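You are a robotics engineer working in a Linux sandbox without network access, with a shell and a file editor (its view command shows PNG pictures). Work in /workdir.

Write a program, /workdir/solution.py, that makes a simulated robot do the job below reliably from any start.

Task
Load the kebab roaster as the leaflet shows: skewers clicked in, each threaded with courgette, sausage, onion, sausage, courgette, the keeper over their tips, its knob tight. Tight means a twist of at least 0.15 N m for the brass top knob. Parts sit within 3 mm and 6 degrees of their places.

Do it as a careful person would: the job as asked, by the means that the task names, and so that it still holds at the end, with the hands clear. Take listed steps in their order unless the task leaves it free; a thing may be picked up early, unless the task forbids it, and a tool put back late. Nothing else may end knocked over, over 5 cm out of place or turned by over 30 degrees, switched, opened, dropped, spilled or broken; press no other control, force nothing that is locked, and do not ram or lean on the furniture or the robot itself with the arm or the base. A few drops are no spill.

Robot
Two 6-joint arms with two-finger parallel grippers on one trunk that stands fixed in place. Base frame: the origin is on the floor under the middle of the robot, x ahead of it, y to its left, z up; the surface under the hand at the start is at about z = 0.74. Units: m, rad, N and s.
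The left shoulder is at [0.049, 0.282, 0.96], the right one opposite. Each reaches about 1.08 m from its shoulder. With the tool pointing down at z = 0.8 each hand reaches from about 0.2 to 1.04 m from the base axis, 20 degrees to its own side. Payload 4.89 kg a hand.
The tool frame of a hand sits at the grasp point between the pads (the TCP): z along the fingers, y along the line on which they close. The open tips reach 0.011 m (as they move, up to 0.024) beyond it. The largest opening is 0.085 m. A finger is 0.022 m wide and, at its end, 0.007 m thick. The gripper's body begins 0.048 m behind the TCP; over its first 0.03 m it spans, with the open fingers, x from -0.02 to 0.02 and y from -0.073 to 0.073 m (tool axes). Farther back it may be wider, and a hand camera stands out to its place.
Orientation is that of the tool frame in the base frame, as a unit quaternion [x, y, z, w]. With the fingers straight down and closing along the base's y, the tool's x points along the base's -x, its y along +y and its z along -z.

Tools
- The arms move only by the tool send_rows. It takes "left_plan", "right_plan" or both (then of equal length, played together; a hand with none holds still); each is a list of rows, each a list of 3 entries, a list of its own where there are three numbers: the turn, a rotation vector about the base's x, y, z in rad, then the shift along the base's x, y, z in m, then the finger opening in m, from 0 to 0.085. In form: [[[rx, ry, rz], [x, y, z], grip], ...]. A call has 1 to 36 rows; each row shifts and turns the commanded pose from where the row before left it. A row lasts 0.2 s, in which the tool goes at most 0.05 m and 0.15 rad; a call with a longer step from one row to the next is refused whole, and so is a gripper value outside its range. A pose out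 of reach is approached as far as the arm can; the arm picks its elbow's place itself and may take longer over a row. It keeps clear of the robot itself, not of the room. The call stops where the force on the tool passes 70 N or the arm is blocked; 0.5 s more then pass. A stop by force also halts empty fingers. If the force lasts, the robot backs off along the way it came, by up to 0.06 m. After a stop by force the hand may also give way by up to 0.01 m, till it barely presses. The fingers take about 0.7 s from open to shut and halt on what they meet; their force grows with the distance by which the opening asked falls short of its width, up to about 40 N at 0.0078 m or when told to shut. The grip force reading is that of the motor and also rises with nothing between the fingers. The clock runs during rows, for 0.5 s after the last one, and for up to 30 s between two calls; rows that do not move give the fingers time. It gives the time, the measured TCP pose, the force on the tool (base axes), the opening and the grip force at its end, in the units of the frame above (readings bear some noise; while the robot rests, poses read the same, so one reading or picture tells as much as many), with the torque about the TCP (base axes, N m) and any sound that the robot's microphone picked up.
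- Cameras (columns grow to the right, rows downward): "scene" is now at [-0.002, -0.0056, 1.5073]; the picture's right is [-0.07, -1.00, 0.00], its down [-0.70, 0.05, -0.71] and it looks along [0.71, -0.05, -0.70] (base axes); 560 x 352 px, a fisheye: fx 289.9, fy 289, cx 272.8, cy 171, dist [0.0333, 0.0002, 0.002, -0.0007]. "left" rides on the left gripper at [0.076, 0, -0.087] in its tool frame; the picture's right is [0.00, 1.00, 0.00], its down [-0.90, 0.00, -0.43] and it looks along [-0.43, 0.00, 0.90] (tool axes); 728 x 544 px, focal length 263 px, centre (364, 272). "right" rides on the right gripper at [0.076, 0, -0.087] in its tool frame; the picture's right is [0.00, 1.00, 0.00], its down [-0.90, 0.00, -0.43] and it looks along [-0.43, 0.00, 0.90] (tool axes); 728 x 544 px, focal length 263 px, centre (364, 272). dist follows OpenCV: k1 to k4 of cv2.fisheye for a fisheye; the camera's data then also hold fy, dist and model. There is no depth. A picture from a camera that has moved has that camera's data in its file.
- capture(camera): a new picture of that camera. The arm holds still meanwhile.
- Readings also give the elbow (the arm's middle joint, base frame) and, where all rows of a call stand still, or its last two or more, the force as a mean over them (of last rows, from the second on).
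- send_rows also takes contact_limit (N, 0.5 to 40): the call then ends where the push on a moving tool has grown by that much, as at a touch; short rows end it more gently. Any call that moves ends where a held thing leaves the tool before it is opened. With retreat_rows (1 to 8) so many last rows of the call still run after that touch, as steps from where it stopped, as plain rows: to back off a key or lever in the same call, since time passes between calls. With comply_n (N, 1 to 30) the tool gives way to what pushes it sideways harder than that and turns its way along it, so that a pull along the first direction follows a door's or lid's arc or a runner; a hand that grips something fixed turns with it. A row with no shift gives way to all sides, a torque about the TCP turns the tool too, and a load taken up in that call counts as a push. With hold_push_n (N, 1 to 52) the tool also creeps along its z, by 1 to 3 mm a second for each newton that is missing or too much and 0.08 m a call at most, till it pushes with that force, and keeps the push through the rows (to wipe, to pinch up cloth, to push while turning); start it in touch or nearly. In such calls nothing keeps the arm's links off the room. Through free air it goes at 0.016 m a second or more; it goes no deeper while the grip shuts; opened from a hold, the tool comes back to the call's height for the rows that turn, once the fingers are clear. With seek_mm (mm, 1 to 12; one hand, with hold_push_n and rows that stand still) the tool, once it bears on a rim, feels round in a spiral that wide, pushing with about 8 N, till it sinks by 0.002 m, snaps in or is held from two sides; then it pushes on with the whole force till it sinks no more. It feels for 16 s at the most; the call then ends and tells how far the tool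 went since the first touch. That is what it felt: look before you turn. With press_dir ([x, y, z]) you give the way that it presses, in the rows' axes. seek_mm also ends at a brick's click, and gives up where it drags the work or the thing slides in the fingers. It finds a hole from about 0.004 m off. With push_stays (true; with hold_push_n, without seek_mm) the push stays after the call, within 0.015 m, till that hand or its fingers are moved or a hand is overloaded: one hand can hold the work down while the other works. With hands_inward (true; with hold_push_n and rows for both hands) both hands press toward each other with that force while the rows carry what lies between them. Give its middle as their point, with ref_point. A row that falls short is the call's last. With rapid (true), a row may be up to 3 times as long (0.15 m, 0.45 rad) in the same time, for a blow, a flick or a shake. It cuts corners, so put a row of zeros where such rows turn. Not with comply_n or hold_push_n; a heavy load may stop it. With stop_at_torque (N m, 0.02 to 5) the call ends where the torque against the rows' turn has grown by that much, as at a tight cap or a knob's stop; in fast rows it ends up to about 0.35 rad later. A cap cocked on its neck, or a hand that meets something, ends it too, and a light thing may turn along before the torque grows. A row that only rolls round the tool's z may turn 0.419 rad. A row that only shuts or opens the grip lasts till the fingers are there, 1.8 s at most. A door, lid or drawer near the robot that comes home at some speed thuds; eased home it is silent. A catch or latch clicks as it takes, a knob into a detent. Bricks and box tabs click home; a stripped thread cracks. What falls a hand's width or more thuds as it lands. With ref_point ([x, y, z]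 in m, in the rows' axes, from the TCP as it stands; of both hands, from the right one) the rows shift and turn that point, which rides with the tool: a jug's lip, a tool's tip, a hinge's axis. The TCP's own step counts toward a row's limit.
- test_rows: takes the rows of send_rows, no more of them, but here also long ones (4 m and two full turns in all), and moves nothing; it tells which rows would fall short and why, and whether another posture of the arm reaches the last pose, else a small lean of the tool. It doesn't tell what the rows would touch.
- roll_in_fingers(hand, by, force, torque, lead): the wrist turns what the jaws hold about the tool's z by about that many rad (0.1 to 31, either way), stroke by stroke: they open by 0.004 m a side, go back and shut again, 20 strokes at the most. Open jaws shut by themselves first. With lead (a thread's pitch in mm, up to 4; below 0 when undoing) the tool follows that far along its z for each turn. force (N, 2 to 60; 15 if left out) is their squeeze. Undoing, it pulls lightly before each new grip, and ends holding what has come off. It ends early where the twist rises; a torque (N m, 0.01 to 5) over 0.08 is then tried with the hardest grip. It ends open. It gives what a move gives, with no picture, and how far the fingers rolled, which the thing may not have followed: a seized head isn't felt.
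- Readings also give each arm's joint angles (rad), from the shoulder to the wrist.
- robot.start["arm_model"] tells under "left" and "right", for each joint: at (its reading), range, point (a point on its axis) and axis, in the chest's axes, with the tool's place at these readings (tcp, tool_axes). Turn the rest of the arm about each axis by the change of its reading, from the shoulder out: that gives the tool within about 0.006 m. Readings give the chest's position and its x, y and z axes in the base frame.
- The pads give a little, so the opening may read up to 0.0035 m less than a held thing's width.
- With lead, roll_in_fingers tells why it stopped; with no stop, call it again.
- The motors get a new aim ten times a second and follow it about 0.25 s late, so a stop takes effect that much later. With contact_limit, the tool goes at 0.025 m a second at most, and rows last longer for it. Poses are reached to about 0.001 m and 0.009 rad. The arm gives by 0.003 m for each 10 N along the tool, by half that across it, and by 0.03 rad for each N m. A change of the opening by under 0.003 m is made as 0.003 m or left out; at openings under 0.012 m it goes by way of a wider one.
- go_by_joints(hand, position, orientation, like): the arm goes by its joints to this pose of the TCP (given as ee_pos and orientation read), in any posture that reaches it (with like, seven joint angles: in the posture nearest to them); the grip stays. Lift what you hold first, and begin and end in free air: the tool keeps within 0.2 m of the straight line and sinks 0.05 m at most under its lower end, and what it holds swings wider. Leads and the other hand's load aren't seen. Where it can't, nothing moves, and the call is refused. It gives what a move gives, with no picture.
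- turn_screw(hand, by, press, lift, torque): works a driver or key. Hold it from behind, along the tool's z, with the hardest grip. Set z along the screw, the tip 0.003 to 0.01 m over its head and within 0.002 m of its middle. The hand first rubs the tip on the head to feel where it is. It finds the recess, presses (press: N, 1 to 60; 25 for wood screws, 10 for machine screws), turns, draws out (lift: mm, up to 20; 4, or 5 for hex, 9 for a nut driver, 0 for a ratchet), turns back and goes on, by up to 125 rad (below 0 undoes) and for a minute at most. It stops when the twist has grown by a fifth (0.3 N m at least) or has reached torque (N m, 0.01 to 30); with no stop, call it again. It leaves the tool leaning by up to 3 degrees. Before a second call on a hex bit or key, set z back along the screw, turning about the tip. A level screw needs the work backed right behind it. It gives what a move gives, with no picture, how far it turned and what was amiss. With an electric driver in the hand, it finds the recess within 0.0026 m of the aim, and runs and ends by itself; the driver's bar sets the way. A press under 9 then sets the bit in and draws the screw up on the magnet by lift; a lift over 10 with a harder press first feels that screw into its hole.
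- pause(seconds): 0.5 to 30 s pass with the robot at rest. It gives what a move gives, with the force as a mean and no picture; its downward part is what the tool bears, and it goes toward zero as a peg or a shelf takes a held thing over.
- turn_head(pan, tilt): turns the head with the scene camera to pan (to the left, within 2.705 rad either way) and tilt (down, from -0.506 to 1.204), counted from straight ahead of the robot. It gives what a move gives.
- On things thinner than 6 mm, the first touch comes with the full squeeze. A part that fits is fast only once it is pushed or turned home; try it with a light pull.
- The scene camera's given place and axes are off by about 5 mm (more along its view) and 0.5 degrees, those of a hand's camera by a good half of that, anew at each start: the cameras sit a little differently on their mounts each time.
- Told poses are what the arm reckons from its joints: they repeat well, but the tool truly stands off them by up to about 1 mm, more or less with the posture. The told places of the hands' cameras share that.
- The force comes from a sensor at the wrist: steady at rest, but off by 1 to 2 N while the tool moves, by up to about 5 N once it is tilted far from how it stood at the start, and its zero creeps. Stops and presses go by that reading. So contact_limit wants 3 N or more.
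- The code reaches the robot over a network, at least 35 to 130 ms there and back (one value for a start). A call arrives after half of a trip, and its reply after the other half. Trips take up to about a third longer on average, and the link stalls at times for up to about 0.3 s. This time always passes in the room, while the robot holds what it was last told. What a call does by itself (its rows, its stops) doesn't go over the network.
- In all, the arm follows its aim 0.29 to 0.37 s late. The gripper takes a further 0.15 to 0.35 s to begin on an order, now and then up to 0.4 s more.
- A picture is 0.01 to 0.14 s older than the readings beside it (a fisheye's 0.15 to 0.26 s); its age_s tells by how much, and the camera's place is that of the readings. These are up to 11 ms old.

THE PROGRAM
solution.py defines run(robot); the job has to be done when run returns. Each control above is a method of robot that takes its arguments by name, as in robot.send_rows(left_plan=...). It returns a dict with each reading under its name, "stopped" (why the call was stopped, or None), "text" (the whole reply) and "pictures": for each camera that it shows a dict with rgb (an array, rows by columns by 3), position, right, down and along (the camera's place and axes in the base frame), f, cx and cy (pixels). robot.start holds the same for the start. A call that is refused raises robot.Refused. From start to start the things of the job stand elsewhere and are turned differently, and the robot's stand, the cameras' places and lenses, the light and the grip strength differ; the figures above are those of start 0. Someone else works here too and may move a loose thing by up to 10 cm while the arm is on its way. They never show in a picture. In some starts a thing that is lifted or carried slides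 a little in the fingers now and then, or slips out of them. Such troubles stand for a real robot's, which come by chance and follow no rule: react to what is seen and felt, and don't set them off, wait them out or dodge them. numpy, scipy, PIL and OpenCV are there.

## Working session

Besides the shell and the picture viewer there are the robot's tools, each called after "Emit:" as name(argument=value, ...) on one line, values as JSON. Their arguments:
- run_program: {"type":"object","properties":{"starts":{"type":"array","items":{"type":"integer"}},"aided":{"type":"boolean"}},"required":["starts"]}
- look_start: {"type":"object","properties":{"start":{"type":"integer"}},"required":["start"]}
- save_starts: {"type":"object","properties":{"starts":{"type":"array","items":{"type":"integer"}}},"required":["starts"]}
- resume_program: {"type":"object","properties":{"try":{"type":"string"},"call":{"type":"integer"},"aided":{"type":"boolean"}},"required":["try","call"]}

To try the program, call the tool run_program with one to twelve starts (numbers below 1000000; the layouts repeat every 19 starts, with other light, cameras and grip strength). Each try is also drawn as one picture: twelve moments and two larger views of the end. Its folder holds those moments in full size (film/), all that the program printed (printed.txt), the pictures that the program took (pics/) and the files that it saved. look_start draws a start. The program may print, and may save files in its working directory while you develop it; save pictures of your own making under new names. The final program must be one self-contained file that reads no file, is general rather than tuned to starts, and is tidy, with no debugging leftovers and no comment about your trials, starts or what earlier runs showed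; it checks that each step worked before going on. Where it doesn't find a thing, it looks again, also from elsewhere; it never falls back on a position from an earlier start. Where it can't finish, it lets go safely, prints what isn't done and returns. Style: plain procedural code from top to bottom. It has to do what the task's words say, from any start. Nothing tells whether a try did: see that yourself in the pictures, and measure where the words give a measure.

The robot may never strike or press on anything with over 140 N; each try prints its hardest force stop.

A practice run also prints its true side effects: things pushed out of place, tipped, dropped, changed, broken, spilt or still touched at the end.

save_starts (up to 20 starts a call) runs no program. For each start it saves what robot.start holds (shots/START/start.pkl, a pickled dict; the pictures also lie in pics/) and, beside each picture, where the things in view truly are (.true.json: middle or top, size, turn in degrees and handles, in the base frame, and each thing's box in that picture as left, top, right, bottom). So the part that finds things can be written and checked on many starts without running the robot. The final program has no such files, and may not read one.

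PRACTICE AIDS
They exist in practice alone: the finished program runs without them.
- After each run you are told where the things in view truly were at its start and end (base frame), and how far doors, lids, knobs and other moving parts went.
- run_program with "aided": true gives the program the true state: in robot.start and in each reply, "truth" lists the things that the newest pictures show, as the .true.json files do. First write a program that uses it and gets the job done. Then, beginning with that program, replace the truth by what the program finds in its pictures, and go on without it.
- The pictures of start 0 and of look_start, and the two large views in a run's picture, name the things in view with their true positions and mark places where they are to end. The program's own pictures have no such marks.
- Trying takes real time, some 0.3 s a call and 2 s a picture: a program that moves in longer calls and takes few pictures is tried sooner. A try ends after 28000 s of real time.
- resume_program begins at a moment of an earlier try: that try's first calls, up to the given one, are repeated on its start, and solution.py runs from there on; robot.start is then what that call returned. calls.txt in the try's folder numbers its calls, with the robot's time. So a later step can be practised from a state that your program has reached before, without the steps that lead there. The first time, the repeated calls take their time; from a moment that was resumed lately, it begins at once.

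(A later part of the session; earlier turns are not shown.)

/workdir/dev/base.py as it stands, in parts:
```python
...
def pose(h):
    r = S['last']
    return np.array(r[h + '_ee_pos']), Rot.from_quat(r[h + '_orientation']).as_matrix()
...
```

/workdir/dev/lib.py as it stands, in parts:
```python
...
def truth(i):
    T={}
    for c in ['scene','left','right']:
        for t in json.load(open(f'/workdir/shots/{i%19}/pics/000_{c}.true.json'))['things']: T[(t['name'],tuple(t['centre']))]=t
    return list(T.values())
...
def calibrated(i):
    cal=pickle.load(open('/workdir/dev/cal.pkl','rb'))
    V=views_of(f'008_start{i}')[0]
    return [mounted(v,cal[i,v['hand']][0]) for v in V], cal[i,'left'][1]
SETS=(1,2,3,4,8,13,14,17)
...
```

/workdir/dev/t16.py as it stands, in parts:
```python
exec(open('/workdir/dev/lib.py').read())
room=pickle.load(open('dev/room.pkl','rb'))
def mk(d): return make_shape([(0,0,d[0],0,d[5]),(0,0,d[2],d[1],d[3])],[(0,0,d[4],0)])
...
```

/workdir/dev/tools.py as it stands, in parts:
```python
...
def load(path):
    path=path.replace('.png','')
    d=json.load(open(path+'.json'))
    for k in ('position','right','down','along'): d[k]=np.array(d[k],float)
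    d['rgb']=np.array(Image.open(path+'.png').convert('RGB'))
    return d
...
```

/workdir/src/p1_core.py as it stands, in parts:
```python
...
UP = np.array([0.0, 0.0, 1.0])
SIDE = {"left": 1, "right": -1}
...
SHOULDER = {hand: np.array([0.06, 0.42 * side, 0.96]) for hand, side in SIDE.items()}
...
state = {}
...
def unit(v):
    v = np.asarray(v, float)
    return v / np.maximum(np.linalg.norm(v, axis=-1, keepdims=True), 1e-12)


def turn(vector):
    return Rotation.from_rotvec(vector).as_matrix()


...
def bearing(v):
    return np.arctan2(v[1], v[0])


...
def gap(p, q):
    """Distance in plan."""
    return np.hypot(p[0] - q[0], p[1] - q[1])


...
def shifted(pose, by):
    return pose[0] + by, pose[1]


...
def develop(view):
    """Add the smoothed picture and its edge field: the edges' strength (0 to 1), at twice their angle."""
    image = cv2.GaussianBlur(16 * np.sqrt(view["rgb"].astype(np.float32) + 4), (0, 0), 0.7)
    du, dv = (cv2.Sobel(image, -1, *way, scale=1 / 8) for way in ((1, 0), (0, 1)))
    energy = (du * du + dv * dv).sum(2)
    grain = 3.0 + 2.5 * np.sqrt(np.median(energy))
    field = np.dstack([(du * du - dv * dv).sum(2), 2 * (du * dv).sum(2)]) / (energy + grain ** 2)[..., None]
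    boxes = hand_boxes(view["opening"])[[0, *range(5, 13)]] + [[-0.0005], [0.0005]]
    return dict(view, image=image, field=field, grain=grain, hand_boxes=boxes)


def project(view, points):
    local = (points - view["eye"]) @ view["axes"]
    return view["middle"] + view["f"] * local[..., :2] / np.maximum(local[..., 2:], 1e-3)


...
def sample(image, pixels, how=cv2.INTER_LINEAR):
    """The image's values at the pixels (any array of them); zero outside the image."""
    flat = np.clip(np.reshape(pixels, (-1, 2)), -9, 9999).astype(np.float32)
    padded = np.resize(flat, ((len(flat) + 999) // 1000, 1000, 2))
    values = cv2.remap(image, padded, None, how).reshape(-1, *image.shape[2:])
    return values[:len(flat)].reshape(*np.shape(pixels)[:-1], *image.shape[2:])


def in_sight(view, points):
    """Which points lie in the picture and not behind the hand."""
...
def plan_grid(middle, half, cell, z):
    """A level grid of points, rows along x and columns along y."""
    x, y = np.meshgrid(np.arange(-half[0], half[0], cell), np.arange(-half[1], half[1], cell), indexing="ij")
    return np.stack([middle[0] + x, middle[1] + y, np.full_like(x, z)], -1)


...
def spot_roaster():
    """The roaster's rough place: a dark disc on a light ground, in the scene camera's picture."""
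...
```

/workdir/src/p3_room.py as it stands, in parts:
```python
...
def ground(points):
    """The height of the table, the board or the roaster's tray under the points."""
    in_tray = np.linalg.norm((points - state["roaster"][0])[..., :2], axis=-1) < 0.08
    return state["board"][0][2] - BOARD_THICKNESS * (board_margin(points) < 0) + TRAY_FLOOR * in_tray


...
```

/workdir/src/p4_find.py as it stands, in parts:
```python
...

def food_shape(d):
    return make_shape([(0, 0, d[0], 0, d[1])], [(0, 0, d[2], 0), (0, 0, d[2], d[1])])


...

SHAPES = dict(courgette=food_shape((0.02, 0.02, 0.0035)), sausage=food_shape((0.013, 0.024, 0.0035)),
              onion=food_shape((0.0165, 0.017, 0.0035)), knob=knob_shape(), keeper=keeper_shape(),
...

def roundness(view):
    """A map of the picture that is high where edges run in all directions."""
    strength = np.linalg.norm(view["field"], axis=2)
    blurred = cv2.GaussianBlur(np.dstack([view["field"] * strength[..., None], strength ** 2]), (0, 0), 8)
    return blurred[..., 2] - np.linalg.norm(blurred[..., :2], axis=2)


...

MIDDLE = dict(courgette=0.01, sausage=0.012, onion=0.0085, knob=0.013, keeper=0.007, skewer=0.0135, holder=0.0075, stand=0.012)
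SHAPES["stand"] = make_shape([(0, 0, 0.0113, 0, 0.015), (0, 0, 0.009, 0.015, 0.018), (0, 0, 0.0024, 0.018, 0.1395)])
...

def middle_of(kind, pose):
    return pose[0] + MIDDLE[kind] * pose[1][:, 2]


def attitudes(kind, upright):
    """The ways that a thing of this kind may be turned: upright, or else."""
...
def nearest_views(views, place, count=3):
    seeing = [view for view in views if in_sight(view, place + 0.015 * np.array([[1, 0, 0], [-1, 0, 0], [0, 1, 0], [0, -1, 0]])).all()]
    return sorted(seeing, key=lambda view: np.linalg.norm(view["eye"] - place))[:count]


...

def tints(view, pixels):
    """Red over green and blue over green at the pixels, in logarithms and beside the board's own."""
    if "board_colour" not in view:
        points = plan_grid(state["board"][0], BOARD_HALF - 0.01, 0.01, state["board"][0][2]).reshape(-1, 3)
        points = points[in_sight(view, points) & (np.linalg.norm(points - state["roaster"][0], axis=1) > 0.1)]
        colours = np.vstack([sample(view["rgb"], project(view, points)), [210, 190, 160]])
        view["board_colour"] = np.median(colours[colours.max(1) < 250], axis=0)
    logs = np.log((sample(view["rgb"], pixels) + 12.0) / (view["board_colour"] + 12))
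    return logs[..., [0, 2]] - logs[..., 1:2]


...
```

View /workdir/v/a.png

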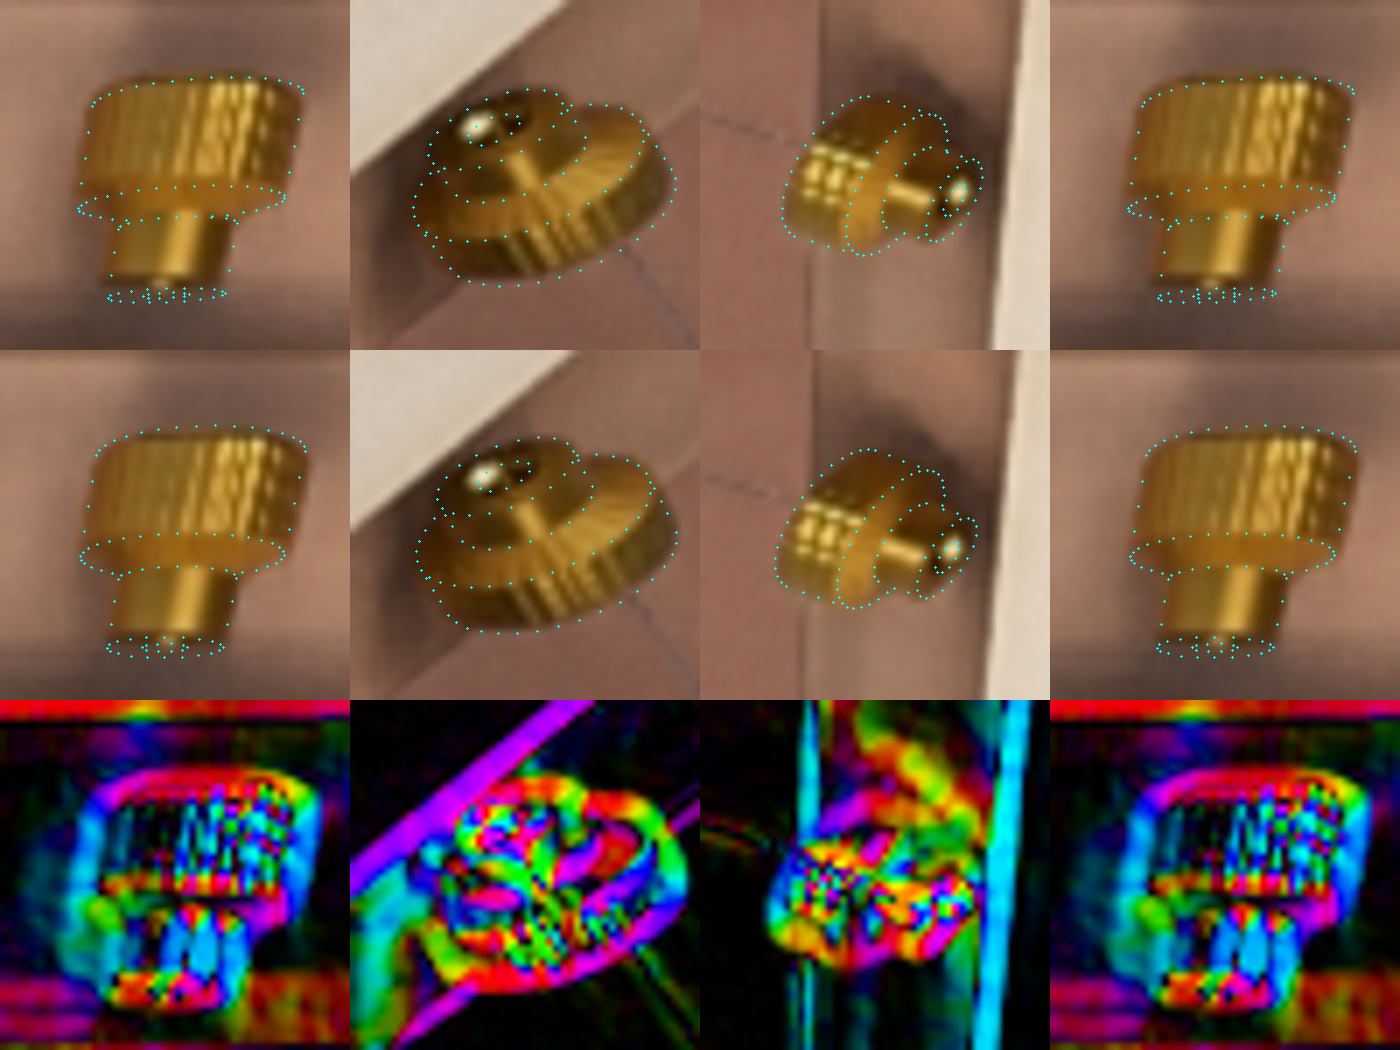

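```bash
cd /workdir; python3 - <<'EOF'
s=open('src/p1_core.py').read()
s=s.replace('''    """Add the smoothed picture and its edge field: the edges' strength (0 to 1), at twice their angle."""
''','''    """Add the smoothed picture, its tints (log red/green, log blue/green) and its edges (strength at twice the angle)."""
    logs = np.log(cv2.GaussianBlur(view["rgb"].astype(np.float32), (0, 0), 0.7) + 12)
''').replace('''return dict(view, image=image, field=field,''','''return dict(view, image=image, tints=logs[..., [0, 2]] - logs[..., 1:2], field=field,''')
open('src/p1_core.py','w').write(s)
EOF
cat > src/p2_fit.py <<'EOF'


# ---------------------------------------------------------------- shapes and their outlines

def ring(x, y, radius, z, spacing=0.0025):
    """Points round a level circle, each with its outward direction."""
    angles = np.linspace(0, 2 * np.pi, int(np.clip(2 * np.pi * radius / spacing, 10, 90)), endpoint=False)
    out = np.column_stack([np.cos(angles), np.sin(angles), 0 * angles])
    return np.hstack([[x, y, z] + radius * out, out])


def make_shape(cylinders=(), rings=(), lines=(), **more):
    """A shape from upright cylinders (x, y, radius, low, high), rings (x, y, radius, z) and straight lines."""
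    none = [np.zeros((0, 6))]
    circles = np.vstack(none + [ring(*r) for r in [*rings, *[(*c[:3], z) for c in cylinders for z in c[3:]]]])
    edges = [np.hstack([circles[:, :3], np.cross(UP, circles[:, 3:])])]
    for a, b in np.reshape(lines, (-1, 2, 3)):
        edges.append(np.linspace([*a, *unit(b - a)], [*b, *unit(b - a)], int(np.clip(np.linalg.norm(b - a) / 0.002, 3, 50))))
    flanks = [(x, y, z, side * radius) for x, y, radius, low, high in cylinders for side in (-1, 1)
              for z in np.linspace(low, high, int(np.clip((high - low) / 0.003, 0, 30)) + 2)[1:-1]]
    walls = np.vstack(none + [ring(x, y, radius, z, 0.005) for x, y, radius, low, high in cylinders
                              for z in np.linspace(low + 0.0015, high - 0.0015, int((high - low) / 0.007) + 2)])
    halo = np.vstack(none + [ring(x, y, radius + 0.0025, z, 0.004) for x, y, radius, low, high in cylinders
                             for z in np.linspace(low - 0.0025, high + 0.0025, 4)])
    return dict(edges=np.vstack(edges), flanks=np.reshape(flanks, (-1, 4)), solids=np.reshape(cylinders, (-1, 5)),
                walls=walls, halo=halo[:, :3], skin=np.vstack([*edges, walls])[:, :3], **more)


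def skin(shape, pose):
    """Points all over the shape's surface."""
    return pose[0] + shape["skin"] @ pose[1].T


def behind(view, points, shape, pose):
    """Which points the shape hides."""
    points = (points - pose[0]) @ pose[1]
    rays = (view["eye"] - pose[0]) @ pose[1] - points + 1e-9
    x, y, radius, low, high = shape["solids"].T[..., None]
    sunk = shape.get("sunk", 0) + 2e-4
    enter, leave = np.sort([(z - points[:, 2]) / rays[:, 2] for z in (low + sunk, high - sunk)], 0).clip(0, 1)
    dx, dy = points[:, 0] - x, points[:, 1] - y
    t = np.clip(-(dx * rays[:, 0] + dy * rays[:, 1]) / (rays[:, :2] ** 2).sum(1), enter, leave)
    return ((leave > enter) & (np.hypot(dx + t * rays[:, 0], dy + t * rays[:, 1]) < radius - 1e-5)).any(0)


def visible(view, points, blockers):
    seen = in_sight(view, points)
    for blocker in blockers:
        seen &= ~behind(view, points, *blocker)
    return seen


def outline(view, shape, pose, others=()):
    """The shape's visible edges: their points, and their normals in the picture."""
    middles, radii = shape["flanks"][:, :3], shape["flanks"][:, 3:]
    toward = ((view["eye"] - pose[0]) @ pose[1] - middles) * [1, 1, 0]
    k = np.clip(radii / np.linalg.norm(toward, axis=1, keepdims=True), -1, 1)
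    toward = unit(toward)
    flanks = middles + radii * (k * toward + np.sqrt(1 - k * k) * toward[:, [1, 0, 2]] * [-1, 1, 0])
    points = pose[0] + np.vstack([shape["edges"][:, :3], flanks]) @ pose[1].T
    tangents = np.vstack([shape["edges"][:, 3:], np.tile(UP, (len(flanks), 1))]) @ pose[1].T
    seen = visible(view, points, [(shape, pose), *others]) | shape.get("of_hand", False)
    along = unit(project(view, points + 1e-4 * tangents) - project(view, points))
    return points[seen], along[seen, ::-1] * [1, -1]


def visible_walls(view, shape, pose, others=()):
    """Points on the shape's walls that face the camera."""
    points, out = pose[0] + shape["walls"][:, :3] @ pose[1].T, shape["walls"][:, 3:] @ pose[1].T
    facing = (unit(view["eye"] - points) * out).sum(1) > 0.3
    return points[facing & visible(view, points, [(shape, pose), *others])]


def edge_terms(view, points, normals, reach):
    """For each point of an outline: pixels to the nearest edge, its weight, and pixels gained per metre moved."""
    steps = np.arange(-reach - 1, reach + 1.01, 0.5)
    line = project(view, points)[:, None] + steps[:, None] * normals[:, None]
    profile = sum(sample(view["image"], line + k * normals[:, None, ::-1] * [1, -1], cv2.INTER_CUBIC)
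                  for k in (-1, 0, 1)) / 3
    slope = np.linalg.norm(profile[:, 2:] - profile[:, :-2], axis=2)
    before, here, after = slope[:, :-2], slope[:, 1:-1], slope[:, 2:]
    strength = (here >= before) * (here >= after) * here ** 2 / (here ** 2 + view["grain"] ** 2)
    best = np.arange(len(points)), (strength * here ** 0.3 * np.exp(-0.5 * (steps[2:-2] / reach) ** 2)).argmax(1)
    offsets = steps[2:-2][best[1]] + 0.25 * ((before - after) / np.minimum(before - 2 * here + after, -1e-6))[best]
    local = (points - view["eye"]) @ view["axes"]
    gains = np.column_stack([normals, -(normals * local[:, :2]).sum(1) / local[:, 2]]) * view["f"] / local[:, 2:]
    return offsets.clip(-reach, reach), strength[best], gains @ view["axes"].T


def robust_step(J, offsets, weights, x, sigma, reach):
    """The change of the parameters x that best explains the offsets, with x held to zero by sigma."""
    scale, step = max(reach / 3, 0.4), np.zeros(len(x))
    for _ in range(6):
        w = weights / (scale ** 2 + (offsets - J @ step) ** 2) / 4
        step = np.linalg.solve(J.T @ (J * w[:, None]) + np.diag(1 / sigma ** 2), J.T @ (w * offsets) - x / sigma ** 2)
    return step


def fit_pose(views, shape, pose, sigma, reaches=(4, 3, 2, 1.5), others=(), axes=np.eye(3)):
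    """The pose that lays the outline on the edges; sigma is how far it may shift along and turn about the axes."""
    x, now = np.zeros(6), pose
    for reach in reaches:
        terms = []
        for view in views:
            points, normals = outline(view, shape, now, others)
            if len(points):
                offsets, weights, gains = edge_terms(view, points, normals, reach)
                terms.append((np.hstack([gains @ axes, np.cross(points - now[0], gains) @ axes]), offsets, weights))
        if terms:
            x = x + robust_step(*map(np.concatenate, zip(*terms)), x, np.array(sigma) + 1e-7, reach)
            now = pose[0] + axes @ x[:3], turn(axes @ x[3:]) @ pose[1]
    return now


def edge_scores(views, shape, pose, shifts, others):
    """The share of the outline that edges in the pictures bear out, for each shift of the shape."""
    total, count = np.zeros(len(shifts)), 10
    for view in views:
        points, (u, v) = (part.T if k else part for k, part in enumerate(outline(view, shape, pose, others)))
        if len(points):
            field = sample(view["field"], project(view, points + shifts[:, None]))
            total += field[..., 0] @ (u * u - v * v) + field[..., 1] @ (2 * u * v)
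            count += len(points)
    return total / count


def tint_scores(views, shape, pose, shifts, others):
    """How cleanly the shape's tint sets its walls off from what is round it, for each shift of the shape."""
    total, count = np.zeros(len(shifts)), 3
    for view in views:
        walls, halo = visible_walls(view, shape, pose, others), pose[0] + shape["halo"] @ pose[1].T
        halo = halo[visible(view, halo, others) & ~behind(view, halo + 0.05 * unit(halo - view["eye"]), dict(shape, sunk=-0.001), pose)]
        if len(walls) and len(halo):
            inner, outer = (sample(view["tints"], project(view, part + shifts[:, None])) @ shape["tint"] for part in (walls, halo))
            step = inner.mean(1) - outer.mean(1)
            total += len(walls) * step / np.sqrt(step ** 2 + 3 * (inner.var(1) + outer.var(1)) + 0.08 ** 2)
            count += len(walls)
    return total / count


def scores(views, shape, pose, shifts=np.zeros((1, 3)), others=()):
    """How well the pictures bear out the shape at the pose (1 at best), for each shift of it."""
    ways = [edge_scores, tint_scores] if "tint" in shape else [edge_scores]
    return np.mean([way(views, shape, pose, shifts, others) for way in ways], axis=0)


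def best_shift(views, shape, pose, half, cell, others=(), resting=False):
    """The best score within a level square round the pose, and the pose that has it."""
    shifts = plan_grid((0, 0), (half + 1e-6, half + 1e-6), cell, 0).reshape(-1, 3)
    if resting:
        points = skin(shape, pose)[::2] + shifts[:, None]
        shifts[:, 2] = (ground(points) - points[..., 2]).max(1)
    found = scores(views, shape, pose, shifts, others)
    return found.max(), shifted(pose, shifts[found.argmax()])
EOF
python3 - <<'EOF'
s=open('/workdir/src/p4_find.py').read()
a=s.index('def food_shape'); b=s.index('def roundness')
s=s[:a]+'''def food_shape(radius, height, tint):
    """A slice with a countersunk hole through it."""
    return make_shape([(0, 0, radius, 0, height)], [(0, 0, 0.0031, 0.0012), (0, 0, 0.0031, height - 0.0012)],
                      sunk=0.0012, tint=unit(tint), middle=height / 2)


KEEPER_ARMS = [[r * unit(eye) + side * unit(np.cross(UP, eye)) + 0.0035 * UP for r in (0.012, 0.038)]
               for eye in SOCKETS for side in (-0.0051, 0.0051)]
SHAPES = dict(
    courgette=food_shape(0.0199, 0.0198, (-0.55, -0.83)),
    sausage=food_shape(0.0128, 0.024, (0.96, -0.27)),
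    onion=food_shape(0.0162, 0.0168, (0.75, 0.66)),
    knob=make_shape([(0, 0, 0.0082, 0, 0.008), (0, 0, 0.0143, 0.0105, 0.0218)], [(0, 0, 0.0032, 0)],
                    tint=unit((0.3, -0.95)), middle=0.014),
    keeper=make_shape([(0, 0, 0.0108, 0, 0.0145), *[(x, y, 0.0098, 0.001, 0.0035) for x, y, _ in SOCKETS]],
                      [(0, 0, 0.003, 0.0145), *[(x, y, 0.003, 0.0035) for x, y, _ in SOCKETS]], KEEPER_ARMS, middle=0.007),
    stand=make_shape([(0, 0, 0.0118, 0, 0.0156), (0, 0, 0.0087, 0.016, 0.0194), (0, 0, 0.0024, 0.0194, 0.139)], middle=0.012))
FOOD = ("courgette", "sausage", "onion")


'''+s[b:]
a=s.index('MIDDLE = dict'); b=s.index('def middle_of')
s=s[:a]+s[b:]
s=s.replace('MIDDLE[kind]','SHAPES[kind]["middle"]')
a=s.index('def tints(')
s=s[:a]+'''def beside_board(view, points):
    """The tints that the view shows at the points, less that of the board."""
    if "board_tint" not in view:
        board = plan_grid(state["board"][0], BOARD_HALF - 0.01, 0.01, state["board"][0][2]).reshape(-1, 3)
        board = board[in_sight(view, board) & (np.linalg.norm(board - state["roaster"][0], axis=1) > 0.1)]
        pixels = project(view, np.vstack([board, state["board"][0]]))
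        exposed = sample(view["rgb"], pixels).max(1) < 250
        view["board_tint"] = np.median(np.vstack([sample(view["tints"], pixels)[exposed], [0.1, -0.15]]), axis=0)
    return sample(view["tints"], project(view, points)) - view["board_tint"]


def likeness(kind, tints):
    """How much the tints are those of the kind: above 0.15 they are."""
    along, across = SHAPES[kind]["tint"], SHAPES[kind]["tint"][::-1] * [1, -1]
    return tints @ along - abs(tints @ across)
'''
open('/workdir/src/p4_find.py','w').write(s)
EOF
cat > dev/t17.py <<'EOF'
exec(open('/workdir/dev/lib.py').read())
room=pickle.load(open('dev/room.pkl','rb'))
K={'cou':'courgette','sau':'sausage','red':'onion'}
for i in SETS:
    V,r=calibrated(i); state.update(room[i])
    L=[(K[t['name'][:3]],np.array(t['centre']),t['tilt']) for t in truth(i) if t['name'][:3] in K and t['tilt']>5]
    L+={1:[('knob',np.array([0.455,-0.251,0.7545]),90)],14:[('knob',np.array([0.95,-0.185,0.75]),180)],8:[('knob',np.array([0.515,-0.281,0.757]),9)]}.get(i,[])
    for kind,c,tilt in L:
        W=nearest_views(V,c,4); sh=SHAPES[kind]; O=[(ROASTER,r)]; t=time.time()
        tries=[best_shift(W,sh,(c+[0.005,0.003,0]-sh['middle']*R[:,2],R),0.016,0.002,O,True) for R in attitudes(kind,True)+attitudes(kind,False)]
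        tries.sort(key=lambda t:-t[0]); res=[]
        for n,(s,p) in enumerate(tries[:8]):
            q=fit_pose(W,sh,p,[.004,.004,.002,.2,.2,.2],(3,3,2,2,1.5),O); res.append((scores(W,sh,q,others=O)[0],q,n,s))
        res.sort(key=lambda t:-t[0]); s,q,n,s0=res[0]; ax=q[1][:,2]
        sym=(lambda d:abs(d)) if kind!='knob' else (lambda d:d)
        wrong=[x[0] for x in res if sym(x[1][1][:,2]@ax)<0.9]
        Z=np.zeros((1,3))
        print(i,kind[:4],len(W),'true',tilt,'got %3.0f az %4.0f'%(np.degrees(np.arccos(sym(ax[2]))),np.degrees(bearing(ax))),'s %.2f (e %.2f) coarse %.2f rank %d'%(s,edge_scores(W,sh,q,Z,O)[0],s0,n),'wrong %.2f'%max(wrong+[0]),((middle_of(kind,q)-c)*1000).round(1),'%.1fs'%(time.time()-t))
EOF
python3 dev/t17.py
```

```text
1 cour 4 true 29 got  28 az   -2 s 0.82 (e 0.78) coarse 0.79 rank 0 wrong 0.48 [1.6 0.7 1. ] 0.8s
1 cour 2 true 27 got  27 az -177 s 0.81 (e 0.78) coarse 0.55 rank 1 wrong 0.41 [ 0.5  1.4 -0.8] 0.5s
1 knob 4 true 90 got  92 az  177 s 0.60 (e 0.39) coarse 0.50 rank 5 wrong 0.56 [-0.8  0.7 -0.2] 1.1s
2 cour 2 true 23 got  22 az   93 s 0.80 (e 0.77) coarse 0.55 rank 2 wrong 0.57 [-1.4 -0.1  2.2] 0.4s
2 saus 3 true 31 got  31 az  168 s 0.62 (e 0.51) coarse 0.51 rank 1 wrong 0.44 [ 0.8 -1.3 -0.4] 0.6s
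2 saus 4 true 31 got  31 az  179 s 0.67 (e 0.56) coarse 0.62 rank 0 wrong 0.44 [ 0.5 -0.5 -0. ] 0.7s
2 saus 4 true 90 got  89 az    7 s 0.58 (e 0.50) coarse 0.51 rank 0 wrong 0.47 [ 0.6 -2.  -1.2] 0.8s
2 cour 4 true 20 got  19 az   93 s 0.73 (e 0.68) coarse 0.46 rank 4 wrong 0.54 [-0.3  0.8 -0.2] 0.9s
3 cour 4 true 28 got  27 az   91 s 0.74 (e 0.70) coarse 0.44 rank 4 wrong 0.46 [0.3 0.1 1.3] 0.9s
3 saus 4 true 90 got  90 az    3 s 0.60 (e 0.51) coarse 0.51 rank 0 wrong 0.49 [ 1.  -0.9 -0.1] 0.8s
3 cour 2 true 21 got  20 az  159 s 0.80 (e 0.74) coarse 0.60 rank 1 wrong 0.54 [1.  0.3 0.9] 0.5s
4 cour 4 true 25 got  24 az   -1 s 0.81 (e 0.78) coarse 0.49 rank 3 wrong 0.48 [0.8 1.6 0.2] 0.8s
4 saus 2 true 30 got  28 az  -90 s 0.70 (e 0.57) coarse 0.70 rank 0 wrong 0.57 [-0.7 -0.7 -0.3] 0.4s
8 saus 4 true 90 got  84 az   -2 s 0.54 (e 0.38) coarse 0.46 rank 1 wrong 0.47 [-1.1 -0.6  2.8] 0.7s
8 saus 3 true 90 got  89 az  -90 s 0.64 (e 0.57) coarse 0.62 rank 0 wrong 0.49 [-0.4  0.6  0.5] 0.6s
8 knob 3 true 9 got   7 az   76 s 0.69 (e 0.57) coarse 0.55 rank 2 wrong 0.55 [-0.7 -0.6  2.7] 0.9s
13 saus 2 true 90 got  89 az  -91 s 0.60 (e 0.54) coarse 0.60 rank 0 wrong 0.55 [ 0.4 -1.1  0.4] 0.4s
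14 cour 4 true 26 got  25 az -179 s 0.84 (e 0.82) coarse 0.54 rank 1 wrong 0.38 [0.9 0.5 1. ] 0.8s
14 saus 4 true 90 got  89 az   -4 s 0.63 (e 0.45) coarse 0.43 rank 3 wrong 0.47 [ 0.7  0.1 -0.1] 0.7s
14 cour 2 true 28 got  28 az -178 s 0.81 (e 0.77) coarse 0.41 rank 4 wrong 0.47 [1.2 1.  1.5] 0.4s
14 knob 4 true 180 got  18 az  137 s 0.72 (e 0.63) coarse 0.64 rank 1 wrong 0.71 [-0.2  1.5  0.6] 1.1s
17 cour 3 true 28 got  27 az -177 s 0.81 (e 0.78) coarse 0.73 rank 0 wrong 0.49 [ 0.4  0.7 -2.6] 0.6s
17 saus 4 true 32 got  31 az  -87 s 0.74 (e 0.68) coarse 0.68 rank 0 wrong 0.57 [0.4 0.5 1.7] 0.7s
17 onio 4 true 24 got  22 az -172 s 0.76 (e 0.69) coarse 0.54 rank 2 wrong 0.55 [ 0.3 -0.5 -0.1] 0.7s
17 saus 2 true 90 got  87 az   -6 s 0.63 (e 0.46) coarse 0.53 rank 1 wrong 0.63 [-0.3 -0.1  0.9] 0.4s
17 cour 3 true 26 got  25 az   90 s 0.77 (e 0.72) coarse 0.71 rank 0 wrong 0.51 [-0.   1.3 -1.7] 0.6s
17 cour 3 true 20 got  19 az   94 s 0.77 (e 0.73) coarse 0.47 rank 5 wrong 0.53 [0.4 1.2 0.4] 0.6s
```

```bash
cd /workdir; python3 - <<'EOF'
s=open('src/p2_fit.py').read()
a=s.index('def outline('); b=s.index('def visible_walls')
s=s[:a]+'''def outline(view, shape, pose, others=()):
    """The shape's visible edges: their points and their normals in the picture, which shrink as an edge is seen end on."""
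    middles, radii = shape["flanks"][:, :3], shape["flanks"][:, 3:]
    toward = ((view["eye"] - pose[0]) @ pose[1] - middles) * [1, 1, 0]
    k = np.clip(radii / np.linalg.norm(toward, axis=1, keepdims=True), -1, 1)
    toward = unit(toward)
    flanks = middles + radii * (k * toward + np.sqrt(1 - k * k) * toward[:, [1, 0, 2]] * [-1, 1, 0])
    points = pose[0] + np.vstack([shape["edges"][:, :3], flanks]) @ pose[1].T
    tangents = np.vstack([shape["edges"][:, 3:], np.tile(UP, (len(flanks), 1))]) @ pose[1].T
    seen = visible(view, points, [(shape, pose), *others]) | shape.get("of_hand", False)
    points, tangents = points[seen], tangents[seen]
    along = unit(project(view, points + 1e-4 * tangents) - project(view, points))
    breadth = (1 - (unit(points - view["eye"]) * tangents).sum(1, keepdims=True) ** 2).clip(1e-6) ** 0.25
    return points, along[:, ::-1] * [1, -1] * breadth


'''+s[b:]
s=s.replace('''    steps = np.arange(-reach - 1, reach + 1.01, 0.5)
''','''    steps, normals = np.arange(-reach - 1, reach + 1.01, 0.5), unit(normals)
''')
a=s.index('def edge_scores('); b=s.index('def tint_scores')
s=s[:a]+'''def edge_scores(views, shape, pose, shifts, others):
    """The share of the outline that edges in the pictures bear out, for each shift of the shape."""
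    total, count = np.zeros(len(shifts)), 10
    for view in views:
        points, normals = outline(view, shape, pose, others)
        if len(points):
            u, v = normals.T
            field = sample(view["field"], project(view, points + shifts[:, None]))
            total += field[..., 0] @ (u * u - v * v) + field[..., 1] @ (2 * u * v)
            # Half of the measure is the same however the shape is turned, so a pose gains by explaining more edges.
            unblocked = visible(view, pose[0] + shape["edges"][:, :3] @ pose[1].T, others)
            count += 0.5 * (normals ** 2).sum() + 0.3 * unblocked.mean() * (len(shape["edges"]) + len(shape["flanks"]))
    return total / count


'''+s[b:]
open('src/p2_fit.py','w').write(s)
EOF
python3 dev/t17.py
```

```text
1 cour 4 true 29 got  28 az   -2 s 0.81 (e 0.76) coarse 0.78 rank 0 wrong 0.47 [1.6 0.7 1. ] 0.8s
1 cour 2 true 27 got  27 az -177 s 0.80 (e 0.77) coarse 0.55 rank 1 wrong 0.42 [ 0.5  1.4 -0.7] 0.5s
1 knob 4 true 90 got  92 az  177 s 0.59 (e 0.38) coarse 0.50 rank 2 wrong 0.53 [-0.8  0.7 -0.2] 1.2s
2 cour 2 true 23 got  22 az   93 s 0.80 (e 0.77) coarse 0.56 rank 2 wrong 0.56 [-1.4 -0.1  2.2] 0.4s
2 saus 3 true 31 got  31 az  168 s 0.62 (e 0.51) coarse 0.50 rank 1 wrong 0.48 [ 0.8 -1.3 -0.4] 0.6s
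2 saus 4 true 31 got  31 az  179 s 0.67 (e 0.58) coarse 0.62 rank 0 wrong 0.46 [ 0.5 -0.5 -0. ] 0.7s
2 saus 4 true 90 got  89 az    7 s 0.58 (e 0.51) coarse 0.52 rank 0 wrong 0.47 [ 0.6 -2.  -1.2] 0.8s
2 cour 4 true 20 got  19 az   93 s 0.74 (e 0.71) coarse 0.48 rank 4 wrong 0.55 [-0.3  0.8 -0.2] 0.9s
3 cour 4 true 28 got  27 az   91 s 0.75 (e 0.72) coarse 0.45 rank 3 wrong 0.46 [0.3 0.1 1.3] 0.9s
3 saus 4 true 90 got  90 az    3 s 0.61 (e 0.53) coarse 0.53 rank 0 wrong 0.48 [ 1.  -0.9 -0.1] 0.8s
3 cour 2 true 21 got  20 az  159 s 0.80 (e 0.74) coarse 0.62 rank 1 wrong 0.53 [1.  0.3 0.9] 0.5s
4 cour 4 true 25 got  24 az   -1 s 0.80 (e 0.74) coarse 0.48 rank 3 wrong 0.46 [0.8 1.6 0.2] 0.9s
4 saus 2 true 30 got  28 az  -90 s 0.70 (e 0.58) coarse 0.70 rank 0 wrong 0.57 [-0.7 -0.7 -0.3] 0.4s
8 saus 4 true 90 got  84 az   -2 s 0.56 (e 0.41) coarse 0.47 rank 1 wrong 0.47 [-1.1 -0.6  2.8] 0.7s
8 saus 3 true 90 got  89 az  -90 s 0.63 (e 0.54) coarse 0.61 rank 0 wrong 0.50 [-0.4  0.6  0.5] 0.6s
8 knob 3 true 9 got   7 az   76 s 0.63 (e 0.47) coarse 0.52 rank 6 wrong 0.55 [-0.7 -0.6  2.7] 0.9s
13 saus 2 true 90 got  89 az  -91 s 0.61 (e 0.55) coarse 0.60 rank 0 wrong 0.54 [ 0.4 -1.1  0.4] 0.4s
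14 cour 4 true 26 got  25 az -179 s 0.83 (e 0.81) coarse 0.54 rank 1 wrong 0.37 [0.9 0.5 1. ] 0.8s
14 saus 4 true 90 got  87 az   -6 s 0.64 (e 0.48) coarse 0.53 rank 0 wrong 0.48 [ 0.4  0.1 -0.2] 0.7s
14 cour 2 true 28 got  28 az -178 s 0.81 (e 0.77) coarse 0.43 rank 4 wrong 0.47 [1.2 1.  1.5] 0.5s
14 knob 4 true 180 got 171 az  -43 s 0.73 (e 0.68) coarse 0.63 rank 1 wrong 0.67 [ 1.2 -1.2 -0.6] 1.2s
17 cour 3 true 28 got  27 az -177 s 0.80 (e 0.76) coarse 0.72 rank 0 wrong 0.49 [ 0.4  0.7 -2.6] 0.6s
17 saus 4 true 32 got  31 az  -87 s 0.76 (e 0.72) coarse 0.70 rank 0 wrong 0.62 [0.4 0.5 1.7] 0.8s
17 onio 4 true 24 got  22 az -172 s 0.76 (e 0.69) coarse 0.54 rank 2 wrong 0.54 [ 0.3 -0.5 -0.1] 0.8s
17 saus 2 true 90 got  87 az   -6 s 0.67 (e 0.53) coarse 0.55 rank 1 wrong 0.64 [-0.3 -0.1  0.9] 0.4s
17 cour 3 true 26 got  25 az   90 s 0.78 (e 0.73) coarse 0.72 rank 0 wrong 0.50 [-0.   1.3 -1.7] 0.6s
17 cour 3 true 20 got  19 az   94 s 0.78 (e 0.75) coarse 0.48 rank 4 wrong 0.54 [0.4 1.2 0.4] 0.6s
```

```bash
cd /workdir; cat > dev/t18.py <<'EOF'
exec(open('/workdir/dev/lib.py').read())
for i in range(19):
    st=pickle.load(open(f'shots/{i}/start.pkl','rb'))
    class Rb:
        def turn_head(s,**k): return st
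        def pause(s,**k): return st
        def capture(s,**k): return st
    state['robot']=Rb()
    try: C=spot_roaster()
    except Failed: print(i,'none'); continue
    C=np.array([round((C[0]-0.03)/0.05)*0.05+0.03,round((C[1]-0.03)/0.05)*0.05+0.03,0]); 
    d=lambda p:min(gap(p,SHOULDER[h]) for h in SIDE)
    T=truth(i)
    print(i,C[:2],'sock %.3f'%max(d(C+s) for s in SOCKETS),'hold %.3f'%max(d(C+s) for s in ([.055,.15,0],[.055,-.15,0])),'food %.3f'%max(d(t['centre']) for t in T),'keeper',[(t['centre'],t['tilt']) for t in T if 'three' in t['name']], st['left_ee_pos'],st['right_ee_pos'])
EOF
python3 dev/t18.py
```

```text
0 [ 0.78 -0.07] sock 0.841 hold 0.846 food 0.819 keeper [([0.854, 0.261, 0.759], 0)] [0.5574, 0.2454, 1.0467] [0.5385, -0.1551, 1.0269]
1 [ 0.68 -0.02] sock 0.757 hold 0.735 food 0.752 keeper [([0.708, 0.27, 0.759], 0)] [0.6554, 0.3761, 1.0529] [0.5323, -0.1755, 1.1007]
2 [0.73 0.08] sock 0.792 hold 0.805 food 0.855 keeper [([0.783, 0.346, 0.759], 0)] [0.5172, 0.3925, 1.017] [0.5601, -0.0282, 1.0522]
3 [ 0.68 -0.12] sock 0.729 hold 0.780 food 0.772 keeper [([0.715, 0.297, 0.759], 0)] [0.606, 0.1883, 1.0098] [0.5687, -0.211, 1.0705]
4 [ 0.83 -0.07] sock 0.885 hold 0.892 food 0.917 keeper [([0.858, 0.22, 0.759], 0)] [0.6497, 0.267, 1.0846] [0.5331, -0.1738, 1.1042]
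5 [0.73 0.03] sock 0.805 hold 0.785 food 0.815 keeper [([0.822, 0.388, 0.759], 0)] [0.6116, 0.417, 1.0684] [0.5481, -0.1181, 1.0259]
6 [ 0.68 -0.02] sock 0.757 hold 0.735 food 0.732 keeper [([0.76, 0.223, 0.759], 0)] [0.4989, 0.255, 1.0805] [0.5324, -0.1756, 1.0496]
7 [0.78 0.03] sock 0.849 hold 0.831 food 0.794 keeper [([0.846, 0.305, 0.759], 0)] [0.561, 0.4337, 1.0594] [0.5391, -0.1532, 0.996]
8 [0.73 0.08] sock 0.792 hold 0.805 food 0.907 keeper [([0.694, 0.389, 0.759], 0)] [0.6068, 0.5297, 1.0323] [0.5523, -0.0963, 1.0753]
9 [ 0.78 -0.07] sock 0.841 hold 0.846 food 0.779 keeper [([0.672, 0.192, 0.759], 0)] [0.6212, 0.2769, 1.0973] [0.6584, -0.2679, 1.0235]
10 [ 0.73 -0.02] sock 0.800 hold 0.781 food 0.813 keeper [([0.733, 0.29, 0.759], 0)] [0.6445, 0.3919, 1.0067] [0.5379, -0.1574, 1.0068]
11 [ 0.63 -0.07] sock 0.711 hold 0.711 food 0.720 keeper [([0.658, 0.22, 0.759], 0)] [0.5817, 0.239, 1.1029] [0.5672, -0.2003, 1.087]
12 [0.73 0.08] sock 0.792 hold 0.805 food 0.802 keeper [([0.749, 0.371, 0.759], 0)] [0.6253, 0.4581, 1.0601] [0.5557, -0.0738, 1.0546]
13 [ 0.78 -0.12] sock 0.819 hold 0.868 food 0.896 keeper [([0.808, 0.17, 0.759], 0)] [0.4958, 0.2605, 1.0851] [0.7072, -0.3371, 1.0138]
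14 [0.78 0.08] sock 0.836 hold 0.850 food 0.809 keeper [([0.835, 0.417, 0.759], 0)] [0.594, 0.4674, 1.0036] [0.545, -0.1318, 1.0084]
15 [ 0.68 -0.07] sock 0.754 hold 0.756 food 0.768 keeper [([0.747, 0.259, 0.759], 0)] [0.5292, 0.3654, 1.0523] [0.5392, -0.1522, 1.0952]
16 [0.63 0.03] sock 0.721 hold 0.693 food 0.730 keeper [([0.451, 0.128, 0.759], 0)] [0.5777, 0.5022, 1.079] [0.5504, -0.1042, 1.085]
17 [0.73 0.08] sock 0.792 hold 0.805 food 0.772 keeper [([0.785, 0.352, 0.759], 0)] [0.6122, 0.3979, 1.1028] [0.5602, -0.0236, 1.0685]
18 [ 0.68 -0.07] sock 0.754 hold 0.756 food 0.771 keeper [([0.689, 0.26, 0.759], 0)] [0.5276, 0.2726, 1.0466] [0.6515, -0.2409, 1.0356]
```

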